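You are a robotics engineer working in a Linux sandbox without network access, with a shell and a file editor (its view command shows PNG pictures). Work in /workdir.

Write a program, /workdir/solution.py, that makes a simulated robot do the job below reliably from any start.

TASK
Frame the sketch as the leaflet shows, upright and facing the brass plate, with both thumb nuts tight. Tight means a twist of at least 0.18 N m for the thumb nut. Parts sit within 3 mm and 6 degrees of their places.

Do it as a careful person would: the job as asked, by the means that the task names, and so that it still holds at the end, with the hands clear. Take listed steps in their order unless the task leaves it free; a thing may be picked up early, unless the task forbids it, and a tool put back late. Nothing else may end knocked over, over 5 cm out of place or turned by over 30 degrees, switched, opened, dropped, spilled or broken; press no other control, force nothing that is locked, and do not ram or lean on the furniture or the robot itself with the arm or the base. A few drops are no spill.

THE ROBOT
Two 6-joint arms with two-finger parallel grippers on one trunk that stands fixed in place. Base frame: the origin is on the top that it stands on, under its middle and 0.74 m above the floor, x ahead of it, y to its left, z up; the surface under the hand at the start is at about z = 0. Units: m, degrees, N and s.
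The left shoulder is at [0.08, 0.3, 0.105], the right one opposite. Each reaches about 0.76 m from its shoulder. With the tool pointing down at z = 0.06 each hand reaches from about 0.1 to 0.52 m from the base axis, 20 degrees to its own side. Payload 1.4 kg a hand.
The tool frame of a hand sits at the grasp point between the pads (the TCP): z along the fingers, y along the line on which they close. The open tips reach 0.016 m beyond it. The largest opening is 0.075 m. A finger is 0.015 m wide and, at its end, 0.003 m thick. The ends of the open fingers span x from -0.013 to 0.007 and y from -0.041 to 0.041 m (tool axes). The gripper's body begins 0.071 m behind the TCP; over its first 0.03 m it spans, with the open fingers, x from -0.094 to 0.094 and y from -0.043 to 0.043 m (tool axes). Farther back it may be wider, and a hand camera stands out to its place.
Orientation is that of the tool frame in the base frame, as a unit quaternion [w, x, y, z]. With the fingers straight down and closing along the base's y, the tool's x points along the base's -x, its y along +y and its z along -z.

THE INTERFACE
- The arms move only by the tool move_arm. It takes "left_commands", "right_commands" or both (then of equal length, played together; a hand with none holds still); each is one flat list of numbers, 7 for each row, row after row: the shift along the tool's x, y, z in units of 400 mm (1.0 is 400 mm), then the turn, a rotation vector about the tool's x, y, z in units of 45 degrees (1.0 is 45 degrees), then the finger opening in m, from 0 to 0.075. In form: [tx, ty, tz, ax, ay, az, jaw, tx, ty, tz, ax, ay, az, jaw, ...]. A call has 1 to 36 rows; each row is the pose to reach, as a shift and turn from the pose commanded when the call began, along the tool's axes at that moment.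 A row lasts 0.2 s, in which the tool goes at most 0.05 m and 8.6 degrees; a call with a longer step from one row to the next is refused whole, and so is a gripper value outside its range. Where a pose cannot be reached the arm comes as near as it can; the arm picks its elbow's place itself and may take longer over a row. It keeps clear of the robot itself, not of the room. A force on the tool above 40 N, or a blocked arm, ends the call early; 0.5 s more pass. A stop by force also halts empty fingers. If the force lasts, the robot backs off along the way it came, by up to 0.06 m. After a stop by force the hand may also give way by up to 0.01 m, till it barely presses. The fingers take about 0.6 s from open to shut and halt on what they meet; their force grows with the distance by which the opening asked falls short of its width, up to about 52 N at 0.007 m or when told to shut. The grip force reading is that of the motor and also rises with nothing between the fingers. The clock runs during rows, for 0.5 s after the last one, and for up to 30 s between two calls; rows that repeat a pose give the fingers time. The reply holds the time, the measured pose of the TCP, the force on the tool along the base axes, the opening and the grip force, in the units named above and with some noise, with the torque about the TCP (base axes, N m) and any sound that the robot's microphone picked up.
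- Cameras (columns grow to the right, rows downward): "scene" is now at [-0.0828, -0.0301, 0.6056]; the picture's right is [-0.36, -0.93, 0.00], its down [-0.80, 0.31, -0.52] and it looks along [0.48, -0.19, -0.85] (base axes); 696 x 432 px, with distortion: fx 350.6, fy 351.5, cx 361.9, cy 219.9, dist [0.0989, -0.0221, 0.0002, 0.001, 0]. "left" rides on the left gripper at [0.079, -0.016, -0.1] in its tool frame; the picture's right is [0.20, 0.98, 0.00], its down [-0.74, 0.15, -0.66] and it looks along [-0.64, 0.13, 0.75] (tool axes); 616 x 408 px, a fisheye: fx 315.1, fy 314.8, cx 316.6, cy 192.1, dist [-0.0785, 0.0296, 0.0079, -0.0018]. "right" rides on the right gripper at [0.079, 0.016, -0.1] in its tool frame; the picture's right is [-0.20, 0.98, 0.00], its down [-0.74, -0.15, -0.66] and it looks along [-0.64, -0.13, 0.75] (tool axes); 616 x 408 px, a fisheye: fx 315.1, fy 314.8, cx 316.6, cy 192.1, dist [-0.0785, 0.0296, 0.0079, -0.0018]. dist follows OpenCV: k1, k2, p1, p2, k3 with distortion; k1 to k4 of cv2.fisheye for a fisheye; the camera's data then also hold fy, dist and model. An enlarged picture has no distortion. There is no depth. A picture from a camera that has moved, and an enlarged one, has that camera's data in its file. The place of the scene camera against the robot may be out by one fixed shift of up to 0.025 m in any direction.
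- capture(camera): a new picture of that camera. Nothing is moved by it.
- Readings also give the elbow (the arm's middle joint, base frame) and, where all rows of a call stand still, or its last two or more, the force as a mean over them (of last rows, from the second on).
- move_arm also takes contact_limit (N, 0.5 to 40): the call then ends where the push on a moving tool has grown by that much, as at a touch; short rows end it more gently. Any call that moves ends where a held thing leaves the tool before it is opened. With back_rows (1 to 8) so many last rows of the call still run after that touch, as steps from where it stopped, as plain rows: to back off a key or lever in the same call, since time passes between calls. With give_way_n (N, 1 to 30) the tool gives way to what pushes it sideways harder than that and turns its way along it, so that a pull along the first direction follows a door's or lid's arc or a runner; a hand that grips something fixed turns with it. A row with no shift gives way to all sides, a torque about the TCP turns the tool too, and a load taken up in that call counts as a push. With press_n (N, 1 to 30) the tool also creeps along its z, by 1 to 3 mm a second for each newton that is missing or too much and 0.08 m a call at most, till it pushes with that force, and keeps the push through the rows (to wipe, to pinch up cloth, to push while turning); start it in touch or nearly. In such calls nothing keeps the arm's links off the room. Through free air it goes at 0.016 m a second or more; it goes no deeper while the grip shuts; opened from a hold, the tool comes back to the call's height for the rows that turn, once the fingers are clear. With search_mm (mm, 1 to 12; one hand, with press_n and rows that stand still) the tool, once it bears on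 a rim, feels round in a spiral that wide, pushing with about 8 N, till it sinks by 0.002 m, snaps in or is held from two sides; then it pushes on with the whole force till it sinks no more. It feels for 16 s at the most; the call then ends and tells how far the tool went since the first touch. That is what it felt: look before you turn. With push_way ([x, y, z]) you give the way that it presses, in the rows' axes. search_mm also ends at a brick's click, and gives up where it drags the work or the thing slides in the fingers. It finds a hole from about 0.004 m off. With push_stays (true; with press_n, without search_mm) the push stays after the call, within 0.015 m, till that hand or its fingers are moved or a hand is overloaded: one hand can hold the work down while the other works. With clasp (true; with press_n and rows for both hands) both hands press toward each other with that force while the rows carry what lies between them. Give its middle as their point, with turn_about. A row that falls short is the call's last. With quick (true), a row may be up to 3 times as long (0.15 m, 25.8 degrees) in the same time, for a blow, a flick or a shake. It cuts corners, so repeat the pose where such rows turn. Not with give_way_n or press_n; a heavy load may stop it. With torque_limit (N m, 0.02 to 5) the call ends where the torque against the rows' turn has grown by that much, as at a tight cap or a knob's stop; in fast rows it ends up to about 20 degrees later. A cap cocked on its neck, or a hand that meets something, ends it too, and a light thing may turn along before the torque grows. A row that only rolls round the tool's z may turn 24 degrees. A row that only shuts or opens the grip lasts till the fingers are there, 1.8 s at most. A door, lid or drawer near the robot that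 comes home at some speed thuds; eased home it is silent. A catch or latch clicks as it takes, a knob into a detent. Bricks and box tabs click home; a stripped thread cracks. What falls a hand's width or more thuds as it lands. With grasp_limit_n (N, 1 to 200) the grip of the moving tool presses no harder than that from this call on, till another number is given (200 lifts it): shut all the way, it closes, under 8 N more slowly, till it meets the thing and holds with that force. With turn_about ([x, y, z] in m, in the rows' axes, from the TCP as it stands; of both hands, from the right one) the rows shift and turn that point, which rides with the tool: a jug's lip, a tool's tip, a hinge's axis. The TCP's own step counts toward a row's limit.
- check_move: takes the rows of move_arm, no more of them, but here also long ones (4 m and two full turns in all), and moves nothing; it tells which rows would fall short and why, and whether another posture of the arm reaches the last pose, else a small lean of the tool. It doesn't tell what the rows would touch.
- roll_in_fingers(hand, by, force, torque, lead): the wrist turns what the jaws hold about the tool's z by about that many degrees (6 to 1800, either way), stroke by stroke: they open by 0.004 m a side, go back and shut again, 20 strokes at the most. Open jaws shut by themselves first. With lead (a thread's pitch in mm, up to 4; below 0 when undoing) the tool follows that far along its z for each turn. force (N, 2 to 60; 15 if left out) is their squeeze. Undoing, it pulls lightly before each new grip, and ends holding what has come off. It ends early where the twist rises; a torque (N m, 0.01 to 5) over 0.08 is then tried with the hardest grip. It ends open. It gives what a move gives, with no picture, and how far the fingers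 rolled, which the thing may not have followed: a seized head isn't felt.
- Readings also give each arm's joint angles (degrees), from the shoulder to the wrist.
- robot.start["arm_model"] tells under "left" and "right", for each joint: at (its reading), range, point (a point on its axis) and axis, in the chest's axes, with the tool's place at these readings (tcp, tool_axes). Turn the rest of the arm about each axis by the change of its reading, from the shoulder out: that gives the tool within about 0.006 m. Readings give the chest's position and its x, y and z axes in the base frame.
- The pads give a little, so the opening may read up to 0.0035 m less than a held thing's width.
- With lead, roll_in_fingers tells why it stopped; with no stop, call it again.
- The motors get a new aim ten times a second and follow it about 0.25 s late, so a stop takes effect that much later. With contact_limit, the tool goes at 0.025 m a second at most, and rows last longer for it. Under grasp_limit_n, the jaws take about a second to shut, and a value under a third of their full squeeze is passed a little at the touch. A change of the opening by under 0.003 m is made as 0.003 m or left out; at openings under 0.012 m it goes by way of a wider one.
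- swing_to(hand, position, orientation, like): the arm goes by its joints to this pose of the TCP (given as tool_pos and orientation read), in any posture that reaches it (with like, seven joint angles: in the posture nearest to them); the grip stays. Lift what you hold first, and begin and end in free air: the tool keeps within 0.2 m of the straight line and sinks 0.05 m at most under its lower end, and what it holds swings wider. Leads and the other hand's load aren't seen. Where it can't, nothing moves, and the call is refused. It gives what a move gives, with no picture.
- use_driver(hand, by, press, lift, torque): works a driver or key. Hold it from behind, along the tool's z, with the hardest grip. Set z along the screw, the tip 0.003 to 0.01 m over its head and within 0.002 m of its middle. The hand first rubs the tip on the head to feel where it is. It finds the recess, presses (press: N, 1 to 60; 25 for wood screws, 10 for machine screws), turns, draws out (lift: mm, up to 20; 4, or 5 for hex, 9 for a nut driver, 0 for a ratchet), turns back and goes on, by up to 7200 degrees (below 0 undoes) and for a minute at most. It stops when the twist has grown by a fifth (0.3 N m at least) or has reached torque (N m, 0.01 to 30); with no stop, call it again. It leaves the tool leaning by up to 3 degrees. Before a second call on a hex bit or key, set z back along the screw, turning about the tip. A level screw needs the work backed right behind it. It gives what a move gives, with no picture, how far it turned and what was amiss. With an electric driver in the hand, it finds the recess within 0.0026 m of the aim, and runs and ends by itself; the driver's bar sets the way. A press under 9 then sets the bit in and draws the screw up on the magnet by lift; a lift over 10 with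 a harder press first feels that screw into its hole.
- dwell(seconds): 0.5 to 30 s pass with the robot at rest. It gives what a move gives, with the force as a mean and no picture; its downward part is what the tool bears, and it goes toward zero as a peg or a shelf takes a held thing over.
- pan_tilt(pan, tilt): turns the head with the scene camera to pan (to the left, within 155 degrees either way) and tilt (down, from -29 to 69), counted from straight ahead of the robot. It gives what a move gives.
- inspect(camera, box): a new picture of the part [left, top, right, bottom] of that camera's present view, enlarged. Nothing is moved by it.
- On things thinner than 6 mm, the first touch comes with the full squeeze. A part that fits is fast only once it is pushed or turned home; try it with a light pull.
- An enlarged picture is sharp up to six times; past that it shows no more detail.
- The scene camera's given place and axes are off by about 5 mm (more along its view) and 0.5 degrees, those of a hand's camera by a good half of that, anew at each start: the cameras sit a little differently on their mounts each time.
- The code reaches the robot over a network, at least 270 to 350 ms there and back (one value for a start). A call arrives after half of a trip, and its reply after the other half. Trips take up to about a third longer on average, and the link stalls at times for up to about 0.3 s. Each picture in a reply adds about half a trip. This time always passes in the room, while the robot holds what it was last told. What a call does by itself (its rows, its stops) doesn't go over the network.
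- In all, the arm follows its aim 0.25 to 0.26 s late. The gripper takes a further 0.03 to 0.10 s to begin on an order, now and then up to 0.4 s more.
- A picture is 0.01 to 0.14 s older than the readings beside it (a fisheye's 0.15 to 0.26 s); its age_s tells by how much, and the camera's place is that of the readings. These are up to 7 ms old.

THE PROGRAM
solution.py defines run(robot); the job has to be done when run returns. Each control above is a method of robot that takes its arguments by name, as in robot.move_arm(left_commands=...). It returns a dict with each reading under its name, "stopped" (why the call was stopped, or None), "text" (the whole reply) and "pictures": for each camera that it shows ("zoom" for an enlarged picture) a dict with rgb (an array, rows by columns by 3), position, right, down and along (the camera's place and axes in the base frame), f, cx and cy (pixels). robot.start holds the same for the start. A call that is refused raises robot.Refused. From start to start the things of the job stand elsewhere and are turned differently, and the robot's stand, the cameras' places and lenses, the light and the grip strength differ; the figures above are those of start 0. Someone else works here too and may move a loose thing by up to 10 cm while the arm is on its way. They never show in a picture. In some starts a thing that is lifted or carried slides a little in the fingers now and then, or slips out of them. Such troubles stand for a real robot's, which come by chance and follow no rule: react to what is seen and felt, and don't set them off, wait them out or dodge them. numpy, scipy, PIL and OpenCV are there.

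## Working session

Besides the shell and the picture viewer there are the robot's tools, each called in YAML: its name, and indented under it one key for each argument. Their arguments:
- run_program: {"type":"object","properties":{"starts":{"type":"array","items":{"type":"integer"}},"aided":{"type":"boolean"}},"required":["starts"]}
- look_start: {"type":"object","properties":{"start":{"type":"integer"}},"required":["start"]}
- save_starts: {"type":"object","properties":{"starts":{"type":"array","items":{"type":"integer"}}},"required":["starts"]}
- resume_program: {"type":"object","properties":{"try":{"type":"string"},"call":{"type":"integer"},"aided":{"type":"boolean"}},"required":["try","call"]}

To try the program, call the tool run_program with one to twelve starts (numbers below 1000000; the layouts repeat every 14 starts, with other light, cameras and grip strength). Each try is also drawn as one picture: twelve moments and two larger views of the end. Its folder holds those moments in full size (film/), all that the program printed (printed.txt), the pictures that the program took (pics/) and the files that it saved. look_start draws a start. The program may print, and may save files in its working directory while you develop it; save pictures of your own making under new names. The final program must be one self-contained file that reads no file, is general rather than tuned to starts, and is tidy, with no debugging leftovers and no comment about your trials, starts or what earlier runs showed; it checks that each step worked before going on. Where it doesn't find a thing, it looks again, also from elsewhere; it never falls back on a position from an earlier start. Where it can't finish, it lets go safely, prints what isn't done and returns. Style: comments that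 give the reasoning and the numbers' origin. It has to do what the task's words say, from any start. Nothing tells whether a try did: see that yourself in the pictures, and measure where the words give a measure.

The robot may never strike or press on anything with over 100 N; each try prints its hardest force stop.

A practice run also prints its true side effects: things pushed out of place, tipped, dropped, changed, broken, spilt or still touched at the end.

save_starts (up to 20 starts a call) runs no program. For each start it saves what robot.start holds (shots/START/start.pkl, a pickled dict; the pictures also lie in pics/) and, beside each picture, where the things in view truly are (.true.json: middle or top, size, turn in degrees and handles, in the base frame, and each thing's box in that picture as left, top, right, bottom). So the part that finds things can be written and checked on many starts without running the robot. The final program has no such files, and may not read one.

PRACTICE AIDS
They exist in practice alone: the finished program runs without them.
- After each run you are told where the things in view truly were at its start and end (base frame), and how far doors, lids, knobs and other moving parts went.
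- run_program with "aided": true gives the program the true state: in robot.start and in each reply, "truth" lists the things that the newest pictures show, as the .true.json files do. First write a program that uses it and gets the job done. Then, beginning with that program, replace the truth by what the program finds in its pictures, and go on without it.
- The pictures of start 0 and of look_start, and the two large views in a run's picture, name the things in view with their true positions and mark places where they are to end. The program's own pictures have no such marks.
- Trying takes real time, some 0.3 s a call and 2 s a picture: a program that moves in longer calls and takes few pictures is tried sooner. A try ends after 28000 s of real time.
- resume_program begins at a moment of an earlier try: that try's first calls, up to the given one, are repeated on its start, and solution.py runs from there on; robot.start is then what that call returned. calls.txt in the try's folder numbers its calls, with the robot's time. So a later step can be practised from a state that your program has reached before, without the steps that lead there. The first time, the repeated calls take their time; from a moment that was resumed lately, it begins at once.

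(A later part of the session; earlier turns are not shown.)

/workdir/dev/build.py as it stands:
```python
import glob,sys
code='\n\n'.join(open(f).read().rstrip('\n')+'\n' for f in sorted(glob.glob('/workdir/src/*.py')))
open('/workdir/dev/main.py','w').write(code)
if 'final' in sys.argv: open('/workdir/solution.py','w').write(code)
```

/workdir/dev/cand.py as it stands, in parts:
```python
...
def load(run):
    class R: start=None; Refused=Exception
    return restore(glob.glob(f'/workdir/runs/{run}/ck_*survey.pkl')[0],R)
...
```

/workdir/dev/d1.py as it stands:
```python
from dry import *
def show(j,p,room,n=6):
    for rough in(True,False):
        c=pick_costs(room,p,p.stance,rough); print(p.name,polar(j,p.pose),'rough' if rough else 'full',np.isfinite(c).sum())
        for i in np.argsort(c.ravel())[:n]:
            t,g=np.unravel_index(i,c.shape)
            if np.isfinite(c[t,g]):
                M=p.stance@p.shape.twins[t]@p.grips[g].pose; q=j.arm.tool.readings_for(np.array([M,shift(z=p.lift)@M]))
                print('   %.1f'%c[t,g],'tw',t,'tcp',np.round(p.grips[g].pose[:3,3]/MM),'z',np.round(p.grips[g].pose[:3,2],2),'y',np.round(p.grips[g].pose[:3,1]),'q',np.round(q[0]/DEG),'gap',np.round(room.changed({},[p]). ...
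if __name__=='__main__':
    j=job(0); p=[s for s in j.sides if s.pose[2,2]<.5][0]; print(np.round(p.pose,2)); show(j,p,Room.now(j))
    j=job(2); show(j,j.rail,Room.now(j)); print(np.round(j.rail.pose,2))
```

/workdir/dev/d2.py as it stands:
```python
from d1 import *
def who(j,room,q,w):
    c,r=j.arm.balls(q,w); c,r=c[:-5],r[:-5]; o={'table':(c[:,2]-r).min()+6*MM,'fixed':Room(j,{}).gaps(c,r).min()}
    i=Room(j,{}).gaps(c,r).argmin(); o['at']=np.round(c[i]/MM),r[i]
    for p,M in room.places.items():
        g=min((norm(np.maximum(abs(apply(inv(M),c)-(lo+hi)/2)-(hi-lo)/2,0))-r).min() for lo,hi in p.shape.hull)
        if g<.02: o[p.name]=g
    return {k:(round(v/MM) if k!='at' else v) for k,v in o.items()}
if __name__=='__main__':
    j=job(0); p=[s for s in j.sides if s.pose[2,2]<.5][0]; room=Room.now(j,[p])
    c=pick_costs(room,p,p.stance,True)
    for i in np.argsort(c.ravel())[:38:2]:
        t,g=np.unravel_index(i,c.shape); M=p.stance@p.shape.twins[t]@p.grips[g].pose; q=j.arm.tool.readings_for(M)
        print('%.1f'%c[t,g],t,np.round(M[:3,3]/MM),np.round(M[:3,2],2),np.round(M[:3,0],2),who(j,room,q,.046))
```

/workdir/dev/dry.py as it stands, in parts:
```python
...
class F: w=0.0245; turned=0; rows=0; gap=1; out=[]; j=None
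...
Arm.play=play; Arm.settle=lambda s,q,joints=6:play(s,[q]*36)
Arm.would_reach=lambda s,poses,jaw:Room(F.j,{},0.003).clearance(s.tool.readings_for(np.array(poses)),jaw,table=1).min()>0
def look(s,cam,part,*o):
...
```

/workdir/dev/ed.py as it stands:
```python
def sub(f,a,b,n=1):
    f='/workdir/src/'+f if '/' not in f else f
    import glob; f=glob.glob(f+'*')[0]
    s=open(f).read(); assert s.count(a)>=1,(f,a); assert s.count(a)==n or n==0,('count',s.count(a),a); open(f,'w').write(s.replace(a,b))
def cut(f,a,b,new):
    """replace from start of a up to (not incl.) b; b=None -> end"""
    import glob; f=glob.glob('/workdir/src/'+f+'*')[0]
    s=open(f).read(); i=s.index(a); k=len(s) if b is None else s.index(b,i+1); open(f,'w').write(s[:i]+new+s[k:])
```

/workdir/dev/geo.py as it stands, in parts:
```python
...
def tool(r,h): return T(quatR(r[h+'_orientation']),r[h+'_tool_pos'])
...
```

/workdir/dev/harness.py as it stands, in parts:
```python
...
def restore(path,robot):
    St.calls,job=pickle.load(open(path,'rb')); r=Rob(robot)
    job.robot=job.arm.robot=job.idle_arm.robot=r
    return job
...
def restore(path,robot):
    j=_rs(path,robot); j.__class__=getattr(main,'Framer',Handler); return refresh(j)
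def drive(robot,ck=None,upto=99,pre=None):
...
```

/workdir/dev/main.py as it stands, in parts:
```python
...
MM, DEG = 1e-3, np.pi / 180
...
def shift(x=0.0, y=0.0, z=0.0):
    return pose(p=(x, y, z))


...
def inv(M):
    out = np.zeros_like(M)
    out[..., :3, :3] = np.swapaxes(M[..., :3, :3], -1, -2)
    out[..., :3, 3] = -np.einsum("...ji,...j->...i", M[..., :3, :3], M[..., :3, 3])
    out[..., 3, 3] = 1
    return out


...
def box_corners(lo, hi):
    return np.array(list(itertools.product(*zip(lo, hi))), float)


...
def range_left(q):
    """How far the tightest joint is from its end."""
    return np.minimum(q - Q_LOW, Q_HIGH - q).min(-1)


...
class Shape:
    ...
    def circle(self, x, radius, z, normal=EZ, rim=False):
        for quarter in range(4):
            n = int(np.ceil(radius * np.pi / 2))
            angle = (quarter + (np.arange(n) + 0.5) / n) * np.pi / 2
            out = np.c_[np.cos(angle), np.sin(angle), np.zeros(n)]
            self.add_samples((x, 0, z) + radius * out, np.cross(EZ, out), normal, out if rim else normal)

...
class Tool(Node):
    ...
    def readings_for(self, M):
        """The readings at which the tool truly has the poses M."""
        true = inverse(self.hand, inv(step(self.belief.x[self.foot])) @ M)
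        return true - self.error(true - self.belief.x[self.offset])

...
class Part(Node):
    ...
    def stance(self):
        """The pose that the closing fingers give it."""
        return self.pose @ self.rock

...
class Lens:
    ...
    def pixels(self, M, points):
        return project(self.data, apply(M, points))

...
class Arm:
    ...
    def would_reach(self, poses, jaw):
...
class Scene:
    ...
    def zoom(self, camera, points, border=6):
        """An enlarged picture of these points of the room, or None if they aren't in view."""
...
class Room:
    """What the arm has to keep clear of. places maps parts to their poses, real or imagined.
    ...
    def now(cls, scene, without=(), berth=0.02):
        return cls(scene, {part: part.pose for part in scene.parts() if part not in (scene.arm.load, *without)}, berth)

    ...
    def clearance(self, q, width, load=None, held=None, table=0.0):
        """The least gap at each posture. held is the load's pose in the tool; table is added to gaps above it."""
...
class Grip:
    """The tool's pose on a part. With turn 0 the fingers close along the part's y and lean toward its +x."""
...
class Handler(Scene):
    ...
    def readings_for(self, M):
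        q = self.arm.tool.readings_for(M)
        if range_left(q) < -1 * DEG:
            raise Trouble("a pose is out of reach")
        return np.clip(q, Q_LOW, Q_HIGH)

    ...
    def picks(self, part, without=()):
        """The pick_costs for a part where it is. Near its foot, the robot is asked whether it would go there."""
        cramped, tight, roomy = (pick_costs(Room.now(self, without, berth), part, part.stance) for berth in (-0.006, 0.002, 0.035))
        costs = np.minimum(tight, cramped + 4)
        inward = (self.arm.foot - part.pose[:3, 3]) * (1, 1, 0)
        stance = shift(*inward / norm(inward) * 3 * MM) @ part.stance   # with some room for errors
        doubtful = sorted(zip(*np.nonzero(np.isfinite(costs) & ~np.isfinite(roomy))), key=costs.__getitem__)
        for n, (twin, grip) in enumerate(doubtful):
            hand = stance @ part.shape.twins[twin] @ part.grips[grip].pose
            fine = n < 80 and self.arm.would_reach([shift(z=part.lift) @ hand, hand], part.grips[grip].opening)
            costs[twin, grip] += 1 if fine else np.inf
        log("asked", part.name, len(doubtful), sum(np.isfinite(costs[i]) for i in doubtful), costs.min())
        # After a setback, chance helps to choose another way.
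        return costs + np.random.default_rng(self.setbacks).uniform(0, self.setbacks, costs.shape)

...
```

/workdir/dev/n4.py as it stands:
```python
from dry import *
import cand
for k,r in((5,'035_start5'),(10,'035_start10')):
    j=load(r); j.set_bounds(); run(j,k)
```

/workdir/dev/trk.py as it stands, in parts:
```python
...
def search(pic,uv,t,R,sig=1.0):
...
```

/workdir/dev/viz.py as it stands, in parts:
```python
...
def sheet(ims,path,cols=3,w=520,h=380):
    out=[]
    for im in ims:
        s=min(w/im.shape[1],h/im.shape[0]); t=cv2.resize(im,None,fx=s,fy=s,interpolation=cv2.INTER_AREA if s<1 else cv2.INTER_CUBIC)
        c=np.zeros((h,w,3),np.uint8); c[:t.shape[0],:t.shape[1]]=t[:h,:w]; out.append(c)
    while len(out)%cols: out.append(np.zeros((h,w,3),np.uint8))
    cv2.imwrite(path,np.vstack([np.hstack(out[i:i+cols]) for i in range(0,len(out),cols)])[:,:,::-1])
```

```bash
cd /workdir; cut -d']' -f2- runs/036_start5/log.txt | tr -d "'" | head -70
```

```text
 2 328 -5 [8the arm , 8the arm , 8the arm , 8the arm , 8the arm , 8the arm ]
 1 336 -15 [8the arm , 8the arm , 8the arm , 8the arm , 8the arm , 8the arm ]
 1 336 -10 [8the arm , 8the arm , 8the arm , 8the arm , 8the arm , 8the arm ]
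 1 328 -30 [9the arm , 9the arm , 9the arm , 9the arm , 9the arm , 9the arm ]
 0 336 -20 [8the arm , 8the arm , 8the arm , 8the arm , 8the arm , 8the arm ]
 0 328 -35 [10the arm , 10the arm , 9the arm , 10the arm , 10the arm , 9the arm ]
 0 328 -10 [8the arm , 8the arm , 8the arm , 8the arm , 8the arm , 8the arm ]
 0 328 -25 [9the arm , 9the arm , 9the arm , 9the arm , 9the arm , 9the arm ]
 0 328 -40 [10the arm , 10the arm , 10the arm , 10the arm , 10the arm , 10the arm ]
 -1 336 -25 [9the arm , 9the arm , 9the arm , 9the arm , 9the arm , 9the arm ]
 -1 328 -45 [ok, 10the arm , 10the arm , ok, 10the arm , 10the arm ]
 -1 320 5 [8the arm , 8the arm , 8the arm , 8the arm , 8the arm , 8the arm ]
 -1 328 0 [8the arm , 8the arm , 8the arm , 8the arm , 8the arm , 8the arm ]
 -2 320 -45 [ok, ok, 12the arm , ok, ok, 12the arm ]
 -2 336 -5 [8the arm , 8the arm , 8the arm , 8the arm , 8the arm , 8the arm ]
 -2 336 -30 [9the arm , 9the arm , 9the arm , 9the arm , 9the arm , 9the arm ]
 -2 344 -15 [8the arm , 8the arm , 8the arm , 8the arm , 8the arm , 8the arm ]
 -2 336 -45 [10the arm , 9the arm , 9the arm , 10the arm , 9the arm , 9the arm ]
 -2 336 -40 [9the arm , 9the arm , 9the arm , 9the arm , 9the arm , 9the arm ]
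 -2 336 -35 [9the arm , 9the arm , 9the arm , 9the arm , 9the arm , 9the arm ]
 -2 328 -15 [9the arm , 9the arm , 9the arm , 9the arm , 9the arm , 9the arm ]
 -2 328 -20 [9the arm , 9the arm , 9the arm , 9the arm , 9the arm , 9the arm ]
 -2 344 -10 [8the arm , 8the arm , 8the arm , 8the arm , 8the arm , 8the arm ]
 -2 0 -40 [8the arm , 8the arm , 8the arm , 8the arm , 8the arm , 8the arm ]
 -2 344 -45 [9the arm , 9the arm , 9the arm , 9the arm , 9the arm , 9the arm ]
 -2 344 -40 [9the arm , 9the arm , 9the arm , 9the arm , 9the arm , 9the arm ]
 -2 344 -35 [9the arm , 9the arm , 9the arm , 9the arm , 9the arm , 9the arm ]
 -2 344 -30 [8the arm , 8the arm , 8the arm , 8the arm , 8the arm , 8the arm ]
 -2 344 -25 [8the arm , 8the arm , 8the arm , 8the arm , 8the arm , 8the arm ]
 -2 344 -20 [8the arm , 8the arm , 8the arm , 8the arm , 8the arm , 8the arm ]
 -2 352 -45 [9the arm , 9the arm , 9the arm , 9the arm , 9the arm , 9the arm ]
 -2 352 -40 [8the arm , 8the arm , 8the arm , 8the arm , 8the arm , 8the arm ]
 -2 352 -35 [8the arm , 8the arm , 8the arm , 8the arm , 8the arm , 8the arm ]
 -2 352 -30 [8the arm , 8the arm , 8the arm , 8the arm , 8the arm , 8the arm ]
 -2 352 -25 [8the arm , 8the arm , 8the arm , 8the arm , 8the arm , 8the arm ]
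 -2 352 -20 [8the arm , 8the arm , 8the arm , 8the arm , 8the arm , 8the arm ]
 -2 0 -35 [8the arm , 8the arm , 8the arm , 8the arm , 8the arm , 8the arm ]
 -2 280 -45 [ok, 13the arm , 12the arm , ok, 13the arm , 12the arm ]
 -2 320 -40 [ok, ok, 10the arm , ok, ok, 10the arm ]
 -2 0 -45 [8the arm , 8the arm , 8the arm , 8the arm , 8the arm , 8the arm ]
 -3 312 -45 [ok, ok, 12the arm , ok, ok, 12the arm ]
 -3 232 10 [22the arm , 20the arm , 17the arm , 22the arm , 20the arm , 17the arm ]
 -3 224 10 [23the arm , 18the arm , 12the arm , 23the arm , 18the arm , 12the arm ]
 -3 232 5 [22the arm , 21the arm , 19the arm , 22the arm , 21the arm , 19the arm ]
 -3 224 5 [23the arm , 22the arm , 20the arm , 23the arm , 22the arm , 20the arm ]
 -3 216 5 [23the arm , 18the arm , 17the arm , 23the arm , 18the arm , 17the arm ]
 -3 224 0 [23the arm , 22the arm , 20the arm , 23the arm , 22the arm , 20the arm ]
 -3 216 0 [23the arm , 22the arm , 20the arm , 23the arm , 22the arm , 20the arm ]
 -3 208 0 [23the arm , 17the arm , 16the arm , 23the arm , 17the arm , 16the arm ]
 -3 232 0 [23the arm , 21the arm , 19the arm , 23the arm , 21the arm , 19the arm ]
 -3 184 -25 [13the arm , 12the arm , 12the arm , 13the arm , 12the arm , 12the arm ]
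 -3 184 -20 [13the arm , 12the arm , 12the arm , 13the arm , 12the arm , 12the arm ]
 -3 184 -15 [14the arm , 12the arm , 12the arm , 14the arm , 12the arm , 12the arm ]
 -3 192 -25 [16the arm , 13the arm , 12the arm , 16the arm , 13the arm , 12the arm ]
 -3 192 -20 [17the arm , 13the arm , 12the arm , 17the arm , 13the arm , 12the arm ]
 -3 192 -15 [17the arm , 14the arm , 12the arm , 17the arm , 14the arm , 12the arm ]
 -3 192 -10 [18the arm , 16the arm , 13the arm , 18the arm , 16the arm , 13the arm ]
 -3 200 -25 [19the arm , 17the arm , 13the arm , 19the arm , 17the arm , 13the arm ]
 -3 200 -20 [20the arm , 18the arm , 15the arm , 20the arm , 18the arm , 15the arm ]
 -3 200 -15 [20the arm , 18the arm , 16the arm , 20the arm , 18the arm , 16the arm ]
 -3 200 -10 [20the arm , 19the arm , 17the arm , 20the arm , 19the arm , 17the arm ]
 -3 200 -5 [20the arm , 17the arm , 15the arm , 20the arm , 17the arm , 15the arm ]
 -3 208 -25 [22the arm , 20the arm , 18the arm , 22the arm , 20the arm , 18the arm ]
 -3 208 -20 [22the arm , 20the arm , 18the arm , 22the arm , 20the arm , 18the arm ]
 -3 208 -15 [23the arm , 20the arm , 19the arm , 23the arm , 20the arm , 19the arm ]
 -3 208 -10 [23the arm , 20the arm , 19the arm , 23the arm , 20the arm , 19the arm ]
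 -3 208 -5 [23the arm , 20the arm , 19the arm , 23the arm , 20the arm , 19the arm ]
 -3 216 -25 [24the arm , 22the arm , 20the arm , 24the arm , 22the arm , 20the arm ]
 -3 216 -20 [24the arm , 22the arm , 20the arm , 24the arm , 22the arm , 20the arm ]
 -3 216 -15 [24the arm , 22the arm , 20the arm , 24the arm , 22the arm , 20the arm ]
```

```bash
cd /workdir; cat > solution.py <<'E'
import sys; sys.path.insert(0,'/workdir/dev')
from harness import *
def run(robot):
    j=restore('/workdir/runs/035_start5/ck_23_survey.pkl',robot)
    import re
    p=j.nuts[1]; room=Room.now(j,[p,j.base],0); out=[]
    for turn,lean,op in itertools.product(range(0,360,15),range(-65,46,10),(46,)):
        g=Grip(0,3+16*np.cos(lean*DEG)+6*abs(np.sin(lean*DEG)),turn,lean,26,0); M=p.stance@g.pose; q=j.arm.tool.readings_for(np.array([M,shift(z=p.lift)@M]))
        if range_left(q).min()>1*DEG: out.append((room.clearance(q,op*MM,table=6*MM).min()/MM,turn,lean,M,q))
    class W:
        Refused=robot.Refused
        def check_move(s,**k):
            o=robot.check_move(**k); W.t=o['text']; return o
    j.arm.robot=W(); D=[]
    for gap,turn,lean,M,q in out:
        ok=j.arm.would_reach([shift(z=p.lift)@M,M],46*MM); D.append((gap,turn,lean,q,W.t))
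    pickle.dump(D,open('D.pkl','wb'))
E
```

```text
(no output)
```

resume_program:
  try: "035_start5"
  call: 23
  aided: true

```text
start 5: the program ran to its end; ended at 104 s after 205 calls; force stops 0; side effects: none; picture: runs/037_start5/film.png
truly, at the start (base frame, m): frame base middle [0.241, -0.283, 0.073], turned 177.0 degrees; frame side middle [0.33, -0.489, 0.051], turned 134.0 degrees; frame side middle [0.216, -0.111, 0.051], turned 35.0 degrees; ball and cone sketch middle [0.383, -0.116, 0.053], turned -81.0 degrees; window mount middle [0.343, -0.122, 0.053], turned -81.0 degrees; acrylic pane middle [0.304, -0.129, 0.053], turned -81.0 degrees; top rail middle [0.26, 0.055, 0.007], turned 3.0 degrees; thumb nut middle [0.421, -0.37, 0.009], turned 178.0 degrees; manikin chest middle [0.351, 0.31, 0.05], turned -90.0 degrees; manikin forearm middle [0.281, 0.277, 0.052], turned -90.0 degrees; manikin forearm middle [0.281, 0.347, 0.052], turned -90.0 degrees; manikin thigh middle [0.351, 0.425, 0.05], turned -90.0 degrees; peg board middle [0.283, 0.35, 0.021], turned -90.0 degrees; manikin shin middle [0.288, 0.425, 0.05], turned -90.0 degrees; manikin upper arm middle [0.213, 0.313, 0.033], turned -90.0 degrees; sheet rack middle [0.341, -0.122, 0.012], turned -81.0 degrees
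truly, at the end (base frame, m): frame base middle [0.241, -0.283, 0.073], turned 177.0 degrees; frame side middle [0.33, -0.489, 0.051], turned 134.0 degrees; frame side middle [0.216, -0.111, 0.051], turned 35.0 degrees; ball and cone sketch middle [0.383, -0.116, 0.053], turned -81.0 degrees; window mount middle [0.343, -0.122, 0.053], turned -81.0 degrees; acrylic pane middle [0.304, -0.129, 0.053], turned -81.0 degrees; top rail middle [0.26, 0.055, 0.007], turned 3.0 degrees; thumb nut middle [0.121, -0.386, 0.009], turned 59.0 degrees; thumb nut middle [0.421, -0.37, 0.009], turned 178.0 degrees; manikin chest middle [0.351, 0.31, 0.05], turned -90.0 degrees; manikin forearm middle [0.281, 0.277, 0.052], turned -90.0 degrees; manikin forearm middle [0.281, 0.347, 0.052], turned -90.0 degrees; manikin thigh middle [0.351, 0.425, 0.05], turned -90.0 degrees; peg board middle [0.283, 0.35, 0.021], turned -90.0 degrees; manikin shin middle [0.288, 0.425, 0.05], turned -90.0 degrees; manikin upper arm middle [0.213, 0.313, 0.033], turned -90.0 degrees
```

```bash
cd /workdir/dev; cat > n5.py <<'E'
import pickle,re,numpy as np
D=pickle.load(open('../runs/037_start5/D.pkl','rb'))
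print(D[3][4]); print(D[40][4]); print([d[4] for d in D if 'fall short' not in d[4]][:1])
T={}
for gap,turn,lean,q,t in D:
    m=re.search(r'short: row (\d+)',t); rows=re.findall(r'row (\d+)',t)
    T[turn,lean]='%4d:%-5s'%(gap,'ok' if not m else rows[0]+'-'+str(max(map(int,rows))))
print('    ',*['%10d'%l for l in range(-65,46,10)])
for turn in range(0,360,15): print('%4d'%turn,*[T.get((turn,l),' '*10) for l in range(-65,46,10)])
E
python n5.py
```

```text
right hand would fall short: row 8, 9, 10, 11, 12, 13, 14, 15, 16, 17, 18, 19, 20, 21, 22, 23, 24 (row 8: the arm would meet the robot's body; short by 0.007 m and 13.0 degrees; another posture of the arm reaches the last pose)
right hand would fall short: row 6, 7, 8, 9, 10, 11, 12, 13, 14, 15, 16, 17, 18, 19, 20, 21, 22, 23, 24 (row 6: the arm would meet the robot's body; short by 0.008 m and 6.0 degrees; no clear posture reaches the last pose from here)
['every row is in reach']
            -65        -55        -45        -35        -25        -15         -5          5         15         25         35         45
   0  -53:9-9    -19:8-8     -2:8-8     -2:8-8     -4:7-7     -6:7-7     -7:7-7     -7:7-7     -9:6-6     -9:18-18                      
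  15  -52:8-8    -19:8-8    -10:7-7    -11:7-7    -13:7-7    -13:7-7    -13:6-6    -13:6-6    -14:11-11                                 
  30  -52:7-7    -22:7-7    -22:7-7    -22:7-7    -26:6-6    -27:6-6    -25:6-6    -23:6-6                                              
  45  -52:7-7    -40:7-7    -39:7-7    -39:6-6    -39:6-6    -46:6-6    -42:5-5                                                         
  60  -62:7-7    -61:6-6    -61:5-5    -60:5-5    -60:5-5    -62:5-5                                                                    
  75  -73:6-6    -74:5-5    -72:4-4                                                                                                     
  90  -72:6-6    -72:5-5                                                                                                                
 105                                                         -68:8-8                                                                    
 120                                   -52:9-9    -51:9-9    -51:9-9                                                                    
 135  -52:7-7    -31:8-8    -31:9-9    -31:10-10  -32:10-10  -38:10-10  -34:11-11                                                       
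 150  -52:8-8    -21:9-9    -16:10-10  -17:11-11  -19:11-11  -21:12-12  -20:12-12  -18:12-12                                            
 165  -52:10-10  -21:10-10  -14:10-10   -7:11-11   -8:12-12  -10:12-12  -10:12-12  -10:13-13  -11:16-16                                 
 180  -53:11-11  -19:11-11  -11:11-11   -6:12-12   -3:12-12   -4:13-13   -6:13-13   -8:12-12   -8:12-12   -8:12-12                      
 195  -54:12-12  -19:13-13   -7:13-13   -5:16-16   -3:17-17   -3:19-19   -3:17-17   -7:13-13  -11:12-12  -14:12-12  -16:12-12           
 210  -54:ok     -19:ok      -5:23-23   -5:23-23   -3:23-23   -3:23-23   -3:24-24   -2:17-17   -9:12-12  -16:12-12  -20:11-11  -22:10-10
 225             -19:ok      -5:ok      -5:ok      -3:ok      -3:ok      -3:23-23   -2:23-23   -5:17-17  -15:12-12  -21:11-11  -26:9-9  
 240             -19:ok      -5:ok      -3:ok      -3:ok      -3:ok     -10:24-24  -12:20-20   -8:17-17  -12:12-12  -25:11-11  -38:9-9  
 255             -19:ok      -3:ok      -3:ok      -5:ok     -16:14-14  -31:12-12  -37:12-12  -35:12-12  -32:11-11  -33:10-10  -39:9-9  
 270             -19:ok      -3:ok      -3:ok     -15:17-17  -28:12-12  -43:11-11  -54:11-11  -60:10-10  -57:10-10  -58:10-10           
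 285             -19:ok     -12:ok      -7:ok     -19:16-16  -32:11-11  -45:10-10  -54:10-10  -54:9-9    -46:9-9    -45:9-9    -44:7-7  
 300             -28:ok     -13:ok      -8:ok     -16:16-16  -25:10-10  -35:10-10  -34:9-9    -27:9-9    -22:8-8    -24:7-7    -31:6-6  
 315  -55:ok     -19:ok      -2:ok      -5:ok      -7:10-10  -14:9-9    -15:9-9     -9:8-8     -7:8-8    -15:7-7    -20:7-7    -24:6-6  
 330  -54:ok     -19:ok      -1:10-10    0:9-9      0:9-9      0:9-9      0:8-8     -5:8-8    -11:7-7    -16:7-7    -19:6-6             
 345  -54:10-10  -19:9-9     -2:9-9     -2:9-9     -2:8-8     -2:8-8     -4:7-7     -8:7-7    -10:7-7    -12:6-6    -12:6-6             
```

```bash
cd /workdir; ls runs/035_start5/pics | grep png | tr '\n' ' '; cat dev/v; grep -n "def nut_shape" -A12 src/20_shapes.py
```

```text
000_left.png 000_right.png 000_scene.png 001_scene.png 005_scene.png 006_zoom.png 007_zoom.png 008_right.png 011_right.png 013_right.png 016_right.png 018_scene.png 019_right.png 020_zoom.png 021_zoom.png 022_zoom.png 025_zoom.png 028_zoom.png #!/usr/bin/env python
# montage of overlay files matching patterns in a run: v RUN cols size pat...
import sys,glob,cv2; sys.path.insert(0,'/workdir/dev')
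from viz import sheet
r=sorted(glob.glob('/workdir/runs/'+sys.argv[1]+'*'))[-1]; cols=int(sys.argv[2]); w=int(sys.argv[3]); ims=[]
for p in sys.argv[4:]:
    for f in sorted(glob.glob(r+'/ov/'+p+'*') or glob.glob(r+'/'+p+'*.png')or glob.glob(r+'/'+p+'*.jpg')):
        im=cv2.imread(f)[:,:,::-1].copy(); cv2.putText(im,f.split('/')[-1][:-4],(4,18),0,.6,(255,255,0),2); ims.append(im)
sheet(ims[-cols*4:],'/tmp/a.png',cols,w,int(w*.8)); print(len(ims))
176:def nut_shape():
177-    shape = Shape("brass")
178-    shape.set_size(26, 26, 18)
179-    shape.turn_symmetry = 360
180-    shape.twins = list(spin(2, np.arange(0, 360, 15) * DEG))
181-    shape.circle(0, 10.95, 18, rim=True)
182-    shape.circle(0, 12.8, 5, -EZ, rim=True)   # the knurl, which has a narrower collar under it
183-    shape.circle(0, 9.7, 0, -EZ, rim=True)
184-    shape.rounds.append((0, 12.8, 5, 16))
185-    for x, y in ((9, 9), (11.7, 5), (5, 11.7)):
186-        shape.fill((-x, -y, 5), (x, y, 16))
187-    return shape
```

View /workdir/runs/035_start5/film.png

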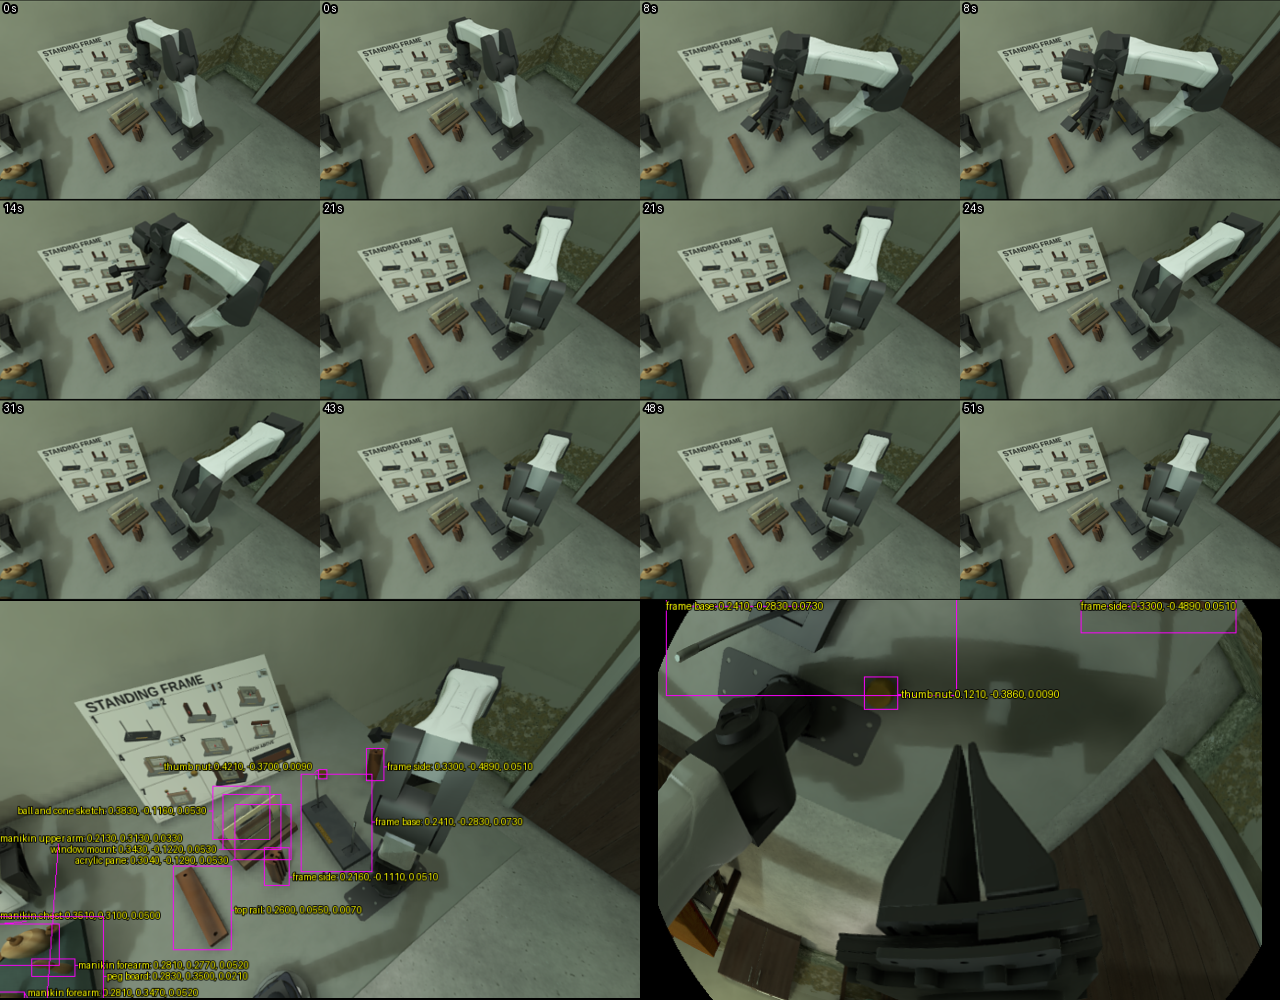

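```bash
cd /workdir/dev; cat > n6.py <<'E'
from d2 import *
j=load('035_start5')
d=json.load(open('../runs/035_start5/pics/028_zoom.json')); print({k:v for k,v in d.items()})
E
python n6.py; cd ..; cat > solution.py <<'E'
import sys; sys.path.insert(0,'/workdir/dev')
from harness import *
def run(robot):
    j=restore('/workdir/runs/035_start5/ck_23_survey.pkl',robot)
    f=j.arm.foot*(1,1,0); ims=[]
    for cam in (j.arm.camera,j.head):
      for lo,hi in (((-.05,-.12,0),(.07,-.05,.02)),((-.05,.05,0),(.07,.12,.02))):
        pic=j.zoom(cam,box_corners(lo,hi)+f,6); im=cv2.resize(np.clip(pic.data['rgb']*2.5,0,255).astype(np.uint8),None,fx=1,fy=1)
        for z,col in((0,(255,0,0)),(.005,(0,255,0))):
            P=np.array([(-.036,-.1,z),(.036,-.1,z),(.036,.1,z),(-.036,.1,z)])+f
            for a,b in zip(P,np.roll(P,1,0)):
                for uv in pic.pixels(inv(cam.pose),np.linspace(a,b,21)): cv2.circle(im,uv.astype(int).tolist(),1,col,-1)
        ims.append(im)
    from viz import sheet
    sheet(ims,'/tmp/a.png',2,700,560)
E
```

```text
{'position': [0.2428, -0.3878, 0.2464], 'right': [0.5588, -0.8292, -0.0062], 'down': [-0.6119, -0.4174, 0.6718], 'along': [-0.5597, -0.3716, -0.7407], 'f': 2024.7, 'cx': 965.9, 'cy': 1026.5, 'age_s': 0.232}
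```

resume_program:
  try: "035_start5"
  call: 23
  aided: true

```text
start 5: the program ran to its end; ended at 45 s after 4 calls; force stops 0; side effects: none; picture: runs/038_start5/film.png
truly, at the start (base frame, m): frame base middle [0.241, -0.283, 0.073], turned 177.0 degrees; frame side middle [0.33, -0.489, 0.051], turned 134.0 degrees; frame side middle [0.216, -0.111, 0.051], turned 35.0 degrees; ball and cone sketch middle [0.383, -0.116, 0.053], turned -81.0 degrees; window mount middle [0.343, -0.122, 0.053], turned -81.0 degrees; acrylic pane middle [0.304, -0.129, 0.053], turned -81.0 degrees; top rail middle [0.26, 0.055, 0.007], turned 3.0 degrees; thumb nut middle [0.421, -0.37, 0.009], turned 178.0 degrees; manikin chest middle [0.351, 0.31, 0.05], turned -90.0 degrees; manikin forearm middle [0.281, 0.277, 0.052], turned -90.0 degrees; manikin forearm middle [0.281, 0.347, 0.052], turned -90.0 degrees; manikin thigh middle [0.351, 0.425, 0.05], turned -90.0 degrees; peg board middle [0.283, 0.35, 0.021], turned -90.0 degrees; manikin shin middle [0.288, 0.425, 0.05], turned -90.0 degrees; manikin upper arm middle [0.213, 0.313, 0.033], turned -90.0 degrees; sheet rack middle [0.341, -0.122, 0.012], turned -81.0 degrees
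truly, at the end (base frame, m): frame base middle [0.241, -0.283, 0.073], turned 177.0 degrees; frame side middle [0.33, -0.489, 0.051], turned 134.0 degrees; frame side middle [0.216, -0.111, 0.051], turned 35.0 degrees; ball and cone sketch middle [0.383, -0.116, 0.053], turned -81.0 degrees; window mount middle [0.343, -0.122, 0.053], turned -81.0 degrees; acrylic pane middle [0.304, -0.129, 0.053], turned -81.0 degrees; top rail middle [0.26, 0.055, 0.007], turned 3.0 degrees; thumb nut middle [0.121, -0.386, 0.009], turned 59.0 degrees; thumb nut middle [0.421, -0.37, 0.009], turned 178.0 degrees; manikin chest middle [0.351, 0.31, 0.05], turned -90.0 degrees; manikin forearm middle [0.281, 0.277, 0.052], turned -90.0 degrees; manikin forearm middle [0.281, 0.347, 0.052], turned -90.0 degrees; manikin thigh middle [0.351, 0.425, 0.05], turned -90.0 degrees; peg board middle [0.283, 0.35, 0.021], turned -90.0 degrees; manikin shin middle [0.288, 0.425, 0.05], turned -90.0 degrees; manikin upper arm middle [0.213, 0.313, 0.033], turned -90.0 degrees
```

View /tmp/a.png

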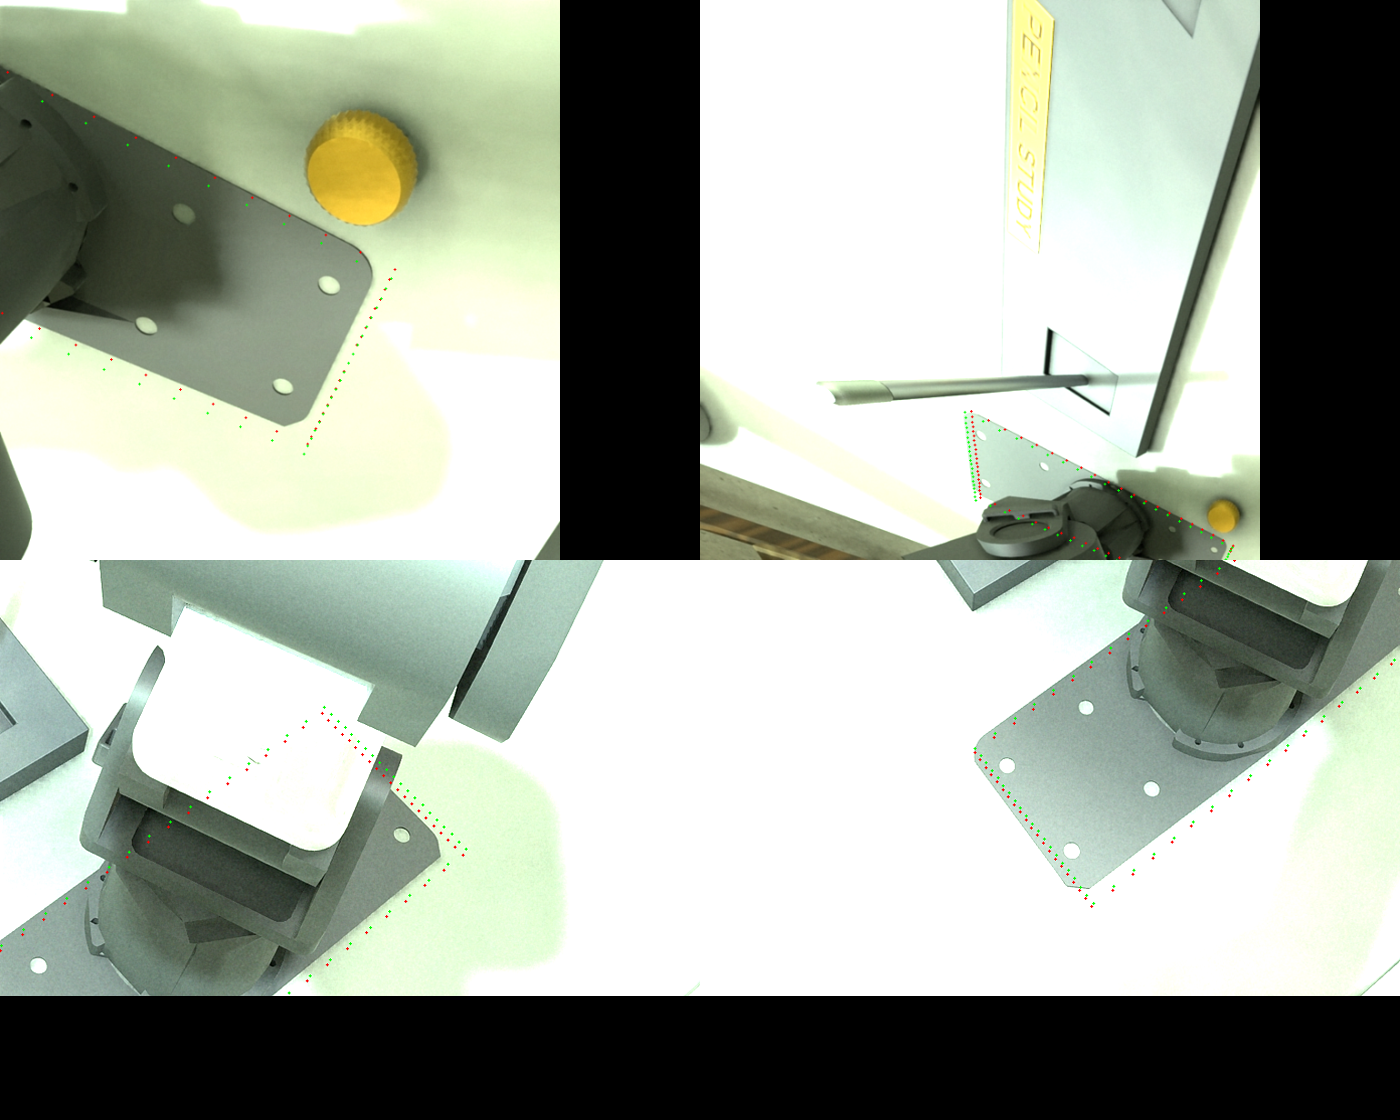

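```bash
cd /workdir/dev; cat > /tmp/e.py <<'E'
import sys; sys.path.insert(0,'/workdir/dev')
from ed import *
sub('80','(-0.006, 0.002, 0.035)','(-0.012, 0.002, 0.035)')
sub('/workdir/dev/dry.py','Room(F.j,{},0.003)','Room(F.j,{},-0.004)') if 0 else None
E
python /tmp/e.py; sed -i 's/Room(F.j,{},0.003)/Room(F.j,{},-0.004)/' dry.py; python build.py; python n4.py; cat > ../solution.py <<'E'
import sys; sys.path.insert(0,'/workdir/dev')
from harness import *
def run(robot): drive(robot)
E
cp ../solution.py wrap.py
```

```text
5 [side c1.4, down r270 az-56 turn0, base c2.5, down r245 az54 turn216] [side c0.9] [side c3.1, down r305 az-32 turn240, side c2.7] [sketch c2.3] [mount c2.2] [pane c0.3] [rail c0.9] [nut c4.2 v0] [stroke 170] [nut c13.0, down r270 az-56 turn0, nut c2.8 v0] [stroke 160] rows 4043 20s
10 [] [side c1.5] [side c8.5, down r270 az-56 turn270, side c0.8] [sketch c3.6] [mount c2.8] [pane c0.7] [rail c1.4] [nut c2.8 v18] [stroke 140] [nut c2.8 v0] [stroke 170] rows 3704 16s
```

run_program:
  starts: [5,10,2,0]
  aided: true

```text
start 5: the program ran to its end; ended at 1922 s after 1129 calls; force stops 0; side effects: none; picture: runs/039_start5/film.png
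truly, at the start (base frame, m): frame base middle [0.241, -0.283, 0.073], turned 177.0 degrees; frame side middle [0.33, -0.489, 0.051], turned 134.0 degrees; frame side middle [0.216, -0.111, 0.051], turned 35.0 degrees; ball and cone sketch middle [0.383, -0.116, 0.053], turned -81.0 degrees; window mount middle [0.343, -0.122, 0.053], turned -81.0 degrees; acrylic pane middle [0.304, -0.129, 0.053], turned -81.0 degrees; top rail middle [0.26, 0.055, 0.007], turned 3.0 degrees; thumb nut middle [0.421, -0.37, 0.009], turned 178.0 degrees; manikin chest middle [0.351, 0.31, 0.05], turned -90.0 degrees; manikin forearm middle [0.281, 0.277, 0.052], turned -90.0 degrees; manikin forearm middle [0.281, 0.347, 0.052], turned -90.0 degrees; manikin thigh middle [0.351, 0.425, 0.05], turned -90.0 degrees; peg board middle [0.283, 0.35, 0.021], turned -90.0 degrees; manikin shin middle [0.288, 0.425, 0.05], turned -90.0 degrees; manikin upper arm middle [0.213, 0.313, 0.033], turned -90.0 degrees; sheet rack middle [0.341, -0.122, 0.012], turned -81.0 degrees
truly, at the end (base frame, m): frame base middle [0.166, -0.053, 0.073], turned -137.0 degrees; frame side middle [0.222, -0.001, 0.067], turned 44.0 degrees; frame side middle [0.111, -0.104, 0.067], turned -138.0 degrees; ball and cone sketch middle [0.173, -0.061, 0.068], turned -137.0 degrees; window mount middle [0.167, -0.052, 0.068], turned -137.0 degrees; acrylic pane middle [0.159, -0.045, 0.068], turned -137.0 degrees; top rail middle [0.166, -0.053, 0.125], turned 43.0 degrees; thumb nut middle [0.108, -0.106, 0.141], turned -44.0 degrees; thumb nut middle [0.224, 0.001, 0.141], turned -171.0 degrees; manikin chest middle [0.351, 0.31, 0.05], turned -90.0 degrees; manikin forearm middle [0.281, 0.277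, 0.052], turned -90.0 degrees; manikin forearm middle [0.281, 0.347, 0.052], turned -90.0 degrees; manikin thigh middle [0.351, 0.425, 0.05], turned -90.0 degrees; peg board middle [0.283, 0.35, 0.021], turned -90.0 degrees; manikin shin middle [0.288, 0.425, 0.05], turned -90.0 degrees; manikin upper arm middle [0.213, 0.313, 0.033], turned -90.0 degrees

start 10: the program ran to its end; ended at 301 s after 220 calls; force stops 0; side effects: none; picture: runs/039_start10/film.png
truly, at the start (base frame, m): frame base middle [0.159, -0.002, 0.073], turned -68.0 degrees; frame side middle [0.129, -0.394, 0.051], turned 55.0 degrees; frame side middle [0.179, -0.459, 0.051], turned -10.0 degrees; ball and cone sketch middle [0.403, -0.247, 0.053], turned -85.0 degrees; window mount middle [0.368, -0.25, 0.053], turned -85.0 degrees; acrylic pane middle [0.328, -0.253, 0.053], turned -85.0 degrees; top rail middle [0.292, -0.04, 0.007], turned -98.0 degrees; thumb nut middle [0.255, -0.284, 0.009], turned 93.0 degrees; thumb nut middle [0.278, -0.416, 0.009], turned 83.0 degrees; manikin chest middle [0.351, 0.26, 0.05], turned -90.0 degrees; manikin thigh middle [0.351, 0.375, 0.05], turned -90.0 degrees; sheet rack middle [0.366, -0.25, 0.012], turned -85.0 degrees; manikin forearm middle [0.281, 0.297, 0.052], turned -90.0 degrees; manikin forearm middle [0.281, 0.227, 0.052], turned -90.0 degrees; manikin shin middle [0.288, 0.375, 0.05], turned -90.0 degrees; peg board middle [0.283, 0.3, 0.021], turned -90.0 degrees
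truly, at the end (base frame, m): frame base middle [0.159, -0.002, 0.073], turned -68.0 degrees; frame side middle [0.129, -0.394, 0.051], turned 55.0 degrees; frame side middle [0.13, 0.068, 0.067], turned 112.0 degrees; ball and cone sketch middle [0.403, -0.247, 0.053], turned -85.0 degrees; window mount middle [0.368, -0.25, 0.053], turned -85.0 degrees; acrylic pane middle [0.328, -0.253, 0.053], turned -85.0 degrees; top rail middle [0.292, -0.04, 0.007], turned -98.0 degrees; thumb nut middle [0.255, -0.284, 0.009], turned 93.0 degrees; thumb nut middle [0.278, -0.416, 0.009], turned 83.0 degrees; manikin shin middle [0.288, 0.375, 0.05], turned -90.0 degrees; manikin stand middle [0.25, 0.49, 0.086], turned -90.0 degrees; manikin shin middle [0.288, 0.605, 0.05], turned -90.0 degrees; sheet rack middle [0.366, -0.25, 0.012], turned -85.0 degrees; manikin thigh middle [0.351, 0.375, 0.05], turned -90.0 degrees; manikin thigh middle [0.351, 0.605, 0.05], turned -90.0 degrees; manikin forearm middle [0.281, 0.297, 0.052], turned -90.0 degrees

start 2: the program ran to its end; ended at 1454 s after 859 calls; force stops 0; side effects: none; picture: runs/039_start2/film.png
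truly, at the start (base frame, m): frame base middle [0.167, -0.143, 0.073], turned 97.0 degrees; frame side middle [0.201, -0.331, 0.051], turned 18.0 degrees; frame side middle [0.37, -0.305, 0.051], turned -101.0 degrees; ball and cone sketch middle [0.412, -0.08, 0.053], turned -99.0 degrees; window mount middle [0.372, -0.074, 0.053], turned -99.0 degrees; acrylic pane middle [0.333, -0.068, 0.053], turned -99.0 degrees; top rail middle [0.291, 0.148, 0.007], turned -23.0 degrees; thumb nut middle [0.332, -0.226, 0.009], turned 137.0 degrees; thumb nut middle [0.19, 0.019, 0.009], turned 31.0 degrees; manikin chest middle [0.351, 0.41, 0.05], turned -90.0 degrees; manikin forearm middle [0.281, 0.377, 0.052], turned -90.0 degrees; manikin forearm middle [0.281, 0.447, 0.052], turned -90.0 degrees; peg board middle [0.283, 0.45, 0.021], turned -90.0 degrees; manikin upper arm middle [0.213, 0.413, 0.033], turned -90.0 degrees; manikin thigh middle [0.351, 0.525, 0.05], turned -90.0 degrees; sheet rack middle [0.37, -0.074, 0.012], turned -99.0 degrees
truly, at the end (base frame, m): frame base middle [0.152, -0.036, 0.073], turned -156.0 degrees; frame side middle [0.083, -0.068, 0.067], turned -156.0 degrees; frame side middle [0.222, -0.005, 0.067], turned 24.0 degrees; ball and cone sketch middle [0.158, -0.046, 0.068], turned -156.0 degrees; window mount middle [0.153, -0.036, 0.068], turned -156.0 degrees; acrylic pane middle [0.149, -0.026, 0.068], turned -156.0 degrees; top rail middle [0.152, -0.036, 0.125], turned 24.0 degrees; thumb nut middle [0.332, -0.226, 0.009], turned 137.0 degrees; thumb nut middle [0.225, -0.004, 0.141], turned -27.0 degrees; manikin shin middle [0.288, 0.525, 0.05], turned -90.0 degrees; manikin forearm middle [0.281, 0.447, 0.052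], turned -90.0 degrees; manikin upper arm middle [0.213, 0.413, 0.033], turned -90.0 degrees; manikin forearm middle [0.281, 0.377, 0.052], turned -90.0 degrees; manikin thigh middle [0.351, 0.525, 0.05], turned -90.0 degrees; peg board middle [0.283, 0.45, 0.021], turned -90.0 degrees; manikin chest middle [0.351, 0.41, 0.05], turned -90.0 degrees

start 0: the program ran to its end; ended at 1219 s after 705 calls; force stops 0; side effects: none; picture: runs/039_start0/film.png
truly, at the start (base frame, m): frame base middle [0.248, -0.14, 0.073], turned -89.0 degrees; frame side middle [0.163, -0.452, 0.051], turned -73.0 degrees; frame side middle [0.151, -0.144, 0.018], turned 126.0 degrees; ball and cone sketch middle [0.419, -0.072, 0.053], turned -84.0 degrees; window mount middle [0.379, -0.076, 0.053], turned -84.0 degrees; acrylic pane middle [0.34, -0.08, 0.053], turned -84.0 degrees; top rail middle [0.186, 0.103, 0.007], turned -9.0 degrees; thumb nut middle [0.113, -0.113, 0.009], turned -145.0 degrees; thumb nut middle [0.361, -0.305, 0.009], turned 15.0 degrees; manikin chest middle [0.351, 0.31, 0.05], turned -90.0 degrees; manikin forearm middle [0.281, 0.277, 0.052], turned -90.0 degrees; manikin forearm middle [0.281, 0.347, 0.052], turned -90.0 degrees; manikin thigh middle [0.351, 0.425, 0.05], turned -90.0 degrees; peg board middle [0.283, 0.35, 0.021], turned -90.0 degrees; manikin shin middle [0.288, 0.425, 0.05], turned -90.0 degrees; manikin upper arm middle [0.213, 0.313, 0.033], turned -90.0 degrees
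truly, at the end (base frame, m): frame base middle [0.213, -0.088, 0.073], turned -104.0 degrees; frame side middle [0.232, -0.014, 0.067], turned 76.0 degrees; frame side middle [0.194, -0.162, 0.067], turned -104.0 degrees; ball and cone sketch middle [0.224, -0.091, 0.068], turned -104.0 degrees; window mount middle [0.213, -0.087, 0.068], turned -104.0 degrees; acrylic pane middle [0.202, -0.085, 0.068], turned -104.0 degrees; top rail middle [0.213, -0.088, 0.125], turned 75.0 degrees; thumb nut middle [0.113, -0.113, 0.009], turned -145.0 degrees; thumb nut middle [0.232, -0.011, 0.141], turned 43.0 degrees; manikin chest middle [0.351, 0.31, 0.05], turned -90.0 degrees; manikin forearm middle [0.281, 0.277, 0.052], turned -90.0 degrees; manikin forearm middle [0.281, 0.347, 0.052], turned -90.0 degrees; manikin thigh middle [0.351, 0.425, 0.05], turned -90.0 degrees; peg board middle [0.283, 0.35, 0.021], turned -90.0 degrees; manikin shin middle [0.288, 0.425, 0.05], turned -90.0 degrees; manikin upper arm middle [0.213, 0.313, 0.033], turned -90.0 degrees
```

```bash
cd /workdir; cat > dev/sm <<'E'
#!/bin/bash
# summary of a run: sm RUN
for d in /workdir/runs/$1_start*; do echo "== $(basename $d): $(grep -E 'STEP' $d/log.txt | sed -E 's/\[([0-9]+) ([0-9]+)s\] STEP (.*)/\1/' | tr '\n' ' ') $(tail -1 $d/log.txt | cut -c1-14)"; grep -E "TROUBLE|UNFIN|CRASH|DONE|move_arm \|" $d/log.txt | cut -c1-${2:-170} | uniq -f2 -c | head -${3:-14}; done
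E
chmod +x dev/sm; dev/sm 039
```

```text
== 039_start0: 23 60 152 215 251 281 323 513 551  [701 615s] mov
      1 [666 590s] move_arm | stopped in row 3 (right hand): the torque grew by the amount asked; the commanded pose is now the measured one | right joints allow a turn about the
      1 [672 597s] move_arm | None | right hand out of reach, approached as far as the arm can: row 9 (row 9: joint 4 at its end (1 is at the shoulder); short by 0.005 m and 0.0 
      1 [672 597s] TROUBLE the arm fell short
      1 [674 597s] move_arm | None | right hand out of reach, approached as far as the arm can: row 1 (row 1: joint 4 at its end (1 is at the shoulder); short by 0.018 m and 6.0 
      1 [674 597s] TROUBLE the arm fell short
      1 [676 598s] move_arm | None | right hand out of reach, approached as far as the arm can: row 1 (row 1: joint 4 at its end (1 is at the shoulder); short by 0.004 m and 1.0 
      1 [676 598s] TROUBLE the arm fell short
      1 [678 598s] move_arm | None | right hand out of reach, approached as far as the arm can: row 1 (row 1: joint 4 at its end (1 is at the shoulder); short by 0.009 m and 3.0 
      1 [678 598s] TROUBLE the arm fell short
      1 [690 606s] move_arm | stopped in row 3 (right hand): the torque grew by the amount asked; the commanded pose is now the measured one | right joints allow a turn about the
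      1 [694 610s] move_arm | None | right hand out of reach, approached as far as the arm can: row 5 (row 5: joint 4 at its end (1 is at the shoulder); short by 0.005 m and 0.0 
      1 [694 610s] TROUBLE the arm fell short
      1 [696 611s] move_arm | None | right hand out of reach, approached as far as the arm can: row 1 (row 1: joint 4 at its end (1 is at the shoulder); short by 0.013 m and 5.0 
      1 [696 611s] TROUBLE the arm fell short
== 039_start10: 24 29 90  [219 213s] UNF
      4 [101 128s] TROUBLE no clear way for the arm
      1 [173 172s] TROUBLE the side is out of reach
      3 [189 184s] TROUBLE no clear way for the arm
      1 [219 213s] UNFINISHED too many setbacks
== 039_start2: 23 73 152 278 310 341 376 590 675  [856 707s] UNF
      1 [396 387s] TROUBLE the top rail isn't where it was
      1 [770 626s] move_arm | stopped in row 6 (right hand): the torque grew by the amount asked; the commanded pose is now the measured one | right joints allow a turn about the
      8 [778 639s] TROUBLE the fingers missed the thumb nut
      1 [856 707s] UNFINISHED too many setbacks
== 039_start5: 23 100 162 233 270 310 345 371 459 567 1018  [1127 984s] DO
      1 [559 672s] move_arm | stopped in row 17 (right hand): the torque grew by the amount asked; the commanded pose is now the measured one | right joints allow a turn about th
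      4 [652 695s] TROUBLE the fingers didn't get down to the thumb nut
      1 [1119 974s] move_arm | stopped in row 17 (right hand): the torque grew by the amount asked; the commanded pose is now the measured one | right joints allow a turn about t
      1 [1127 984s] DONE
```

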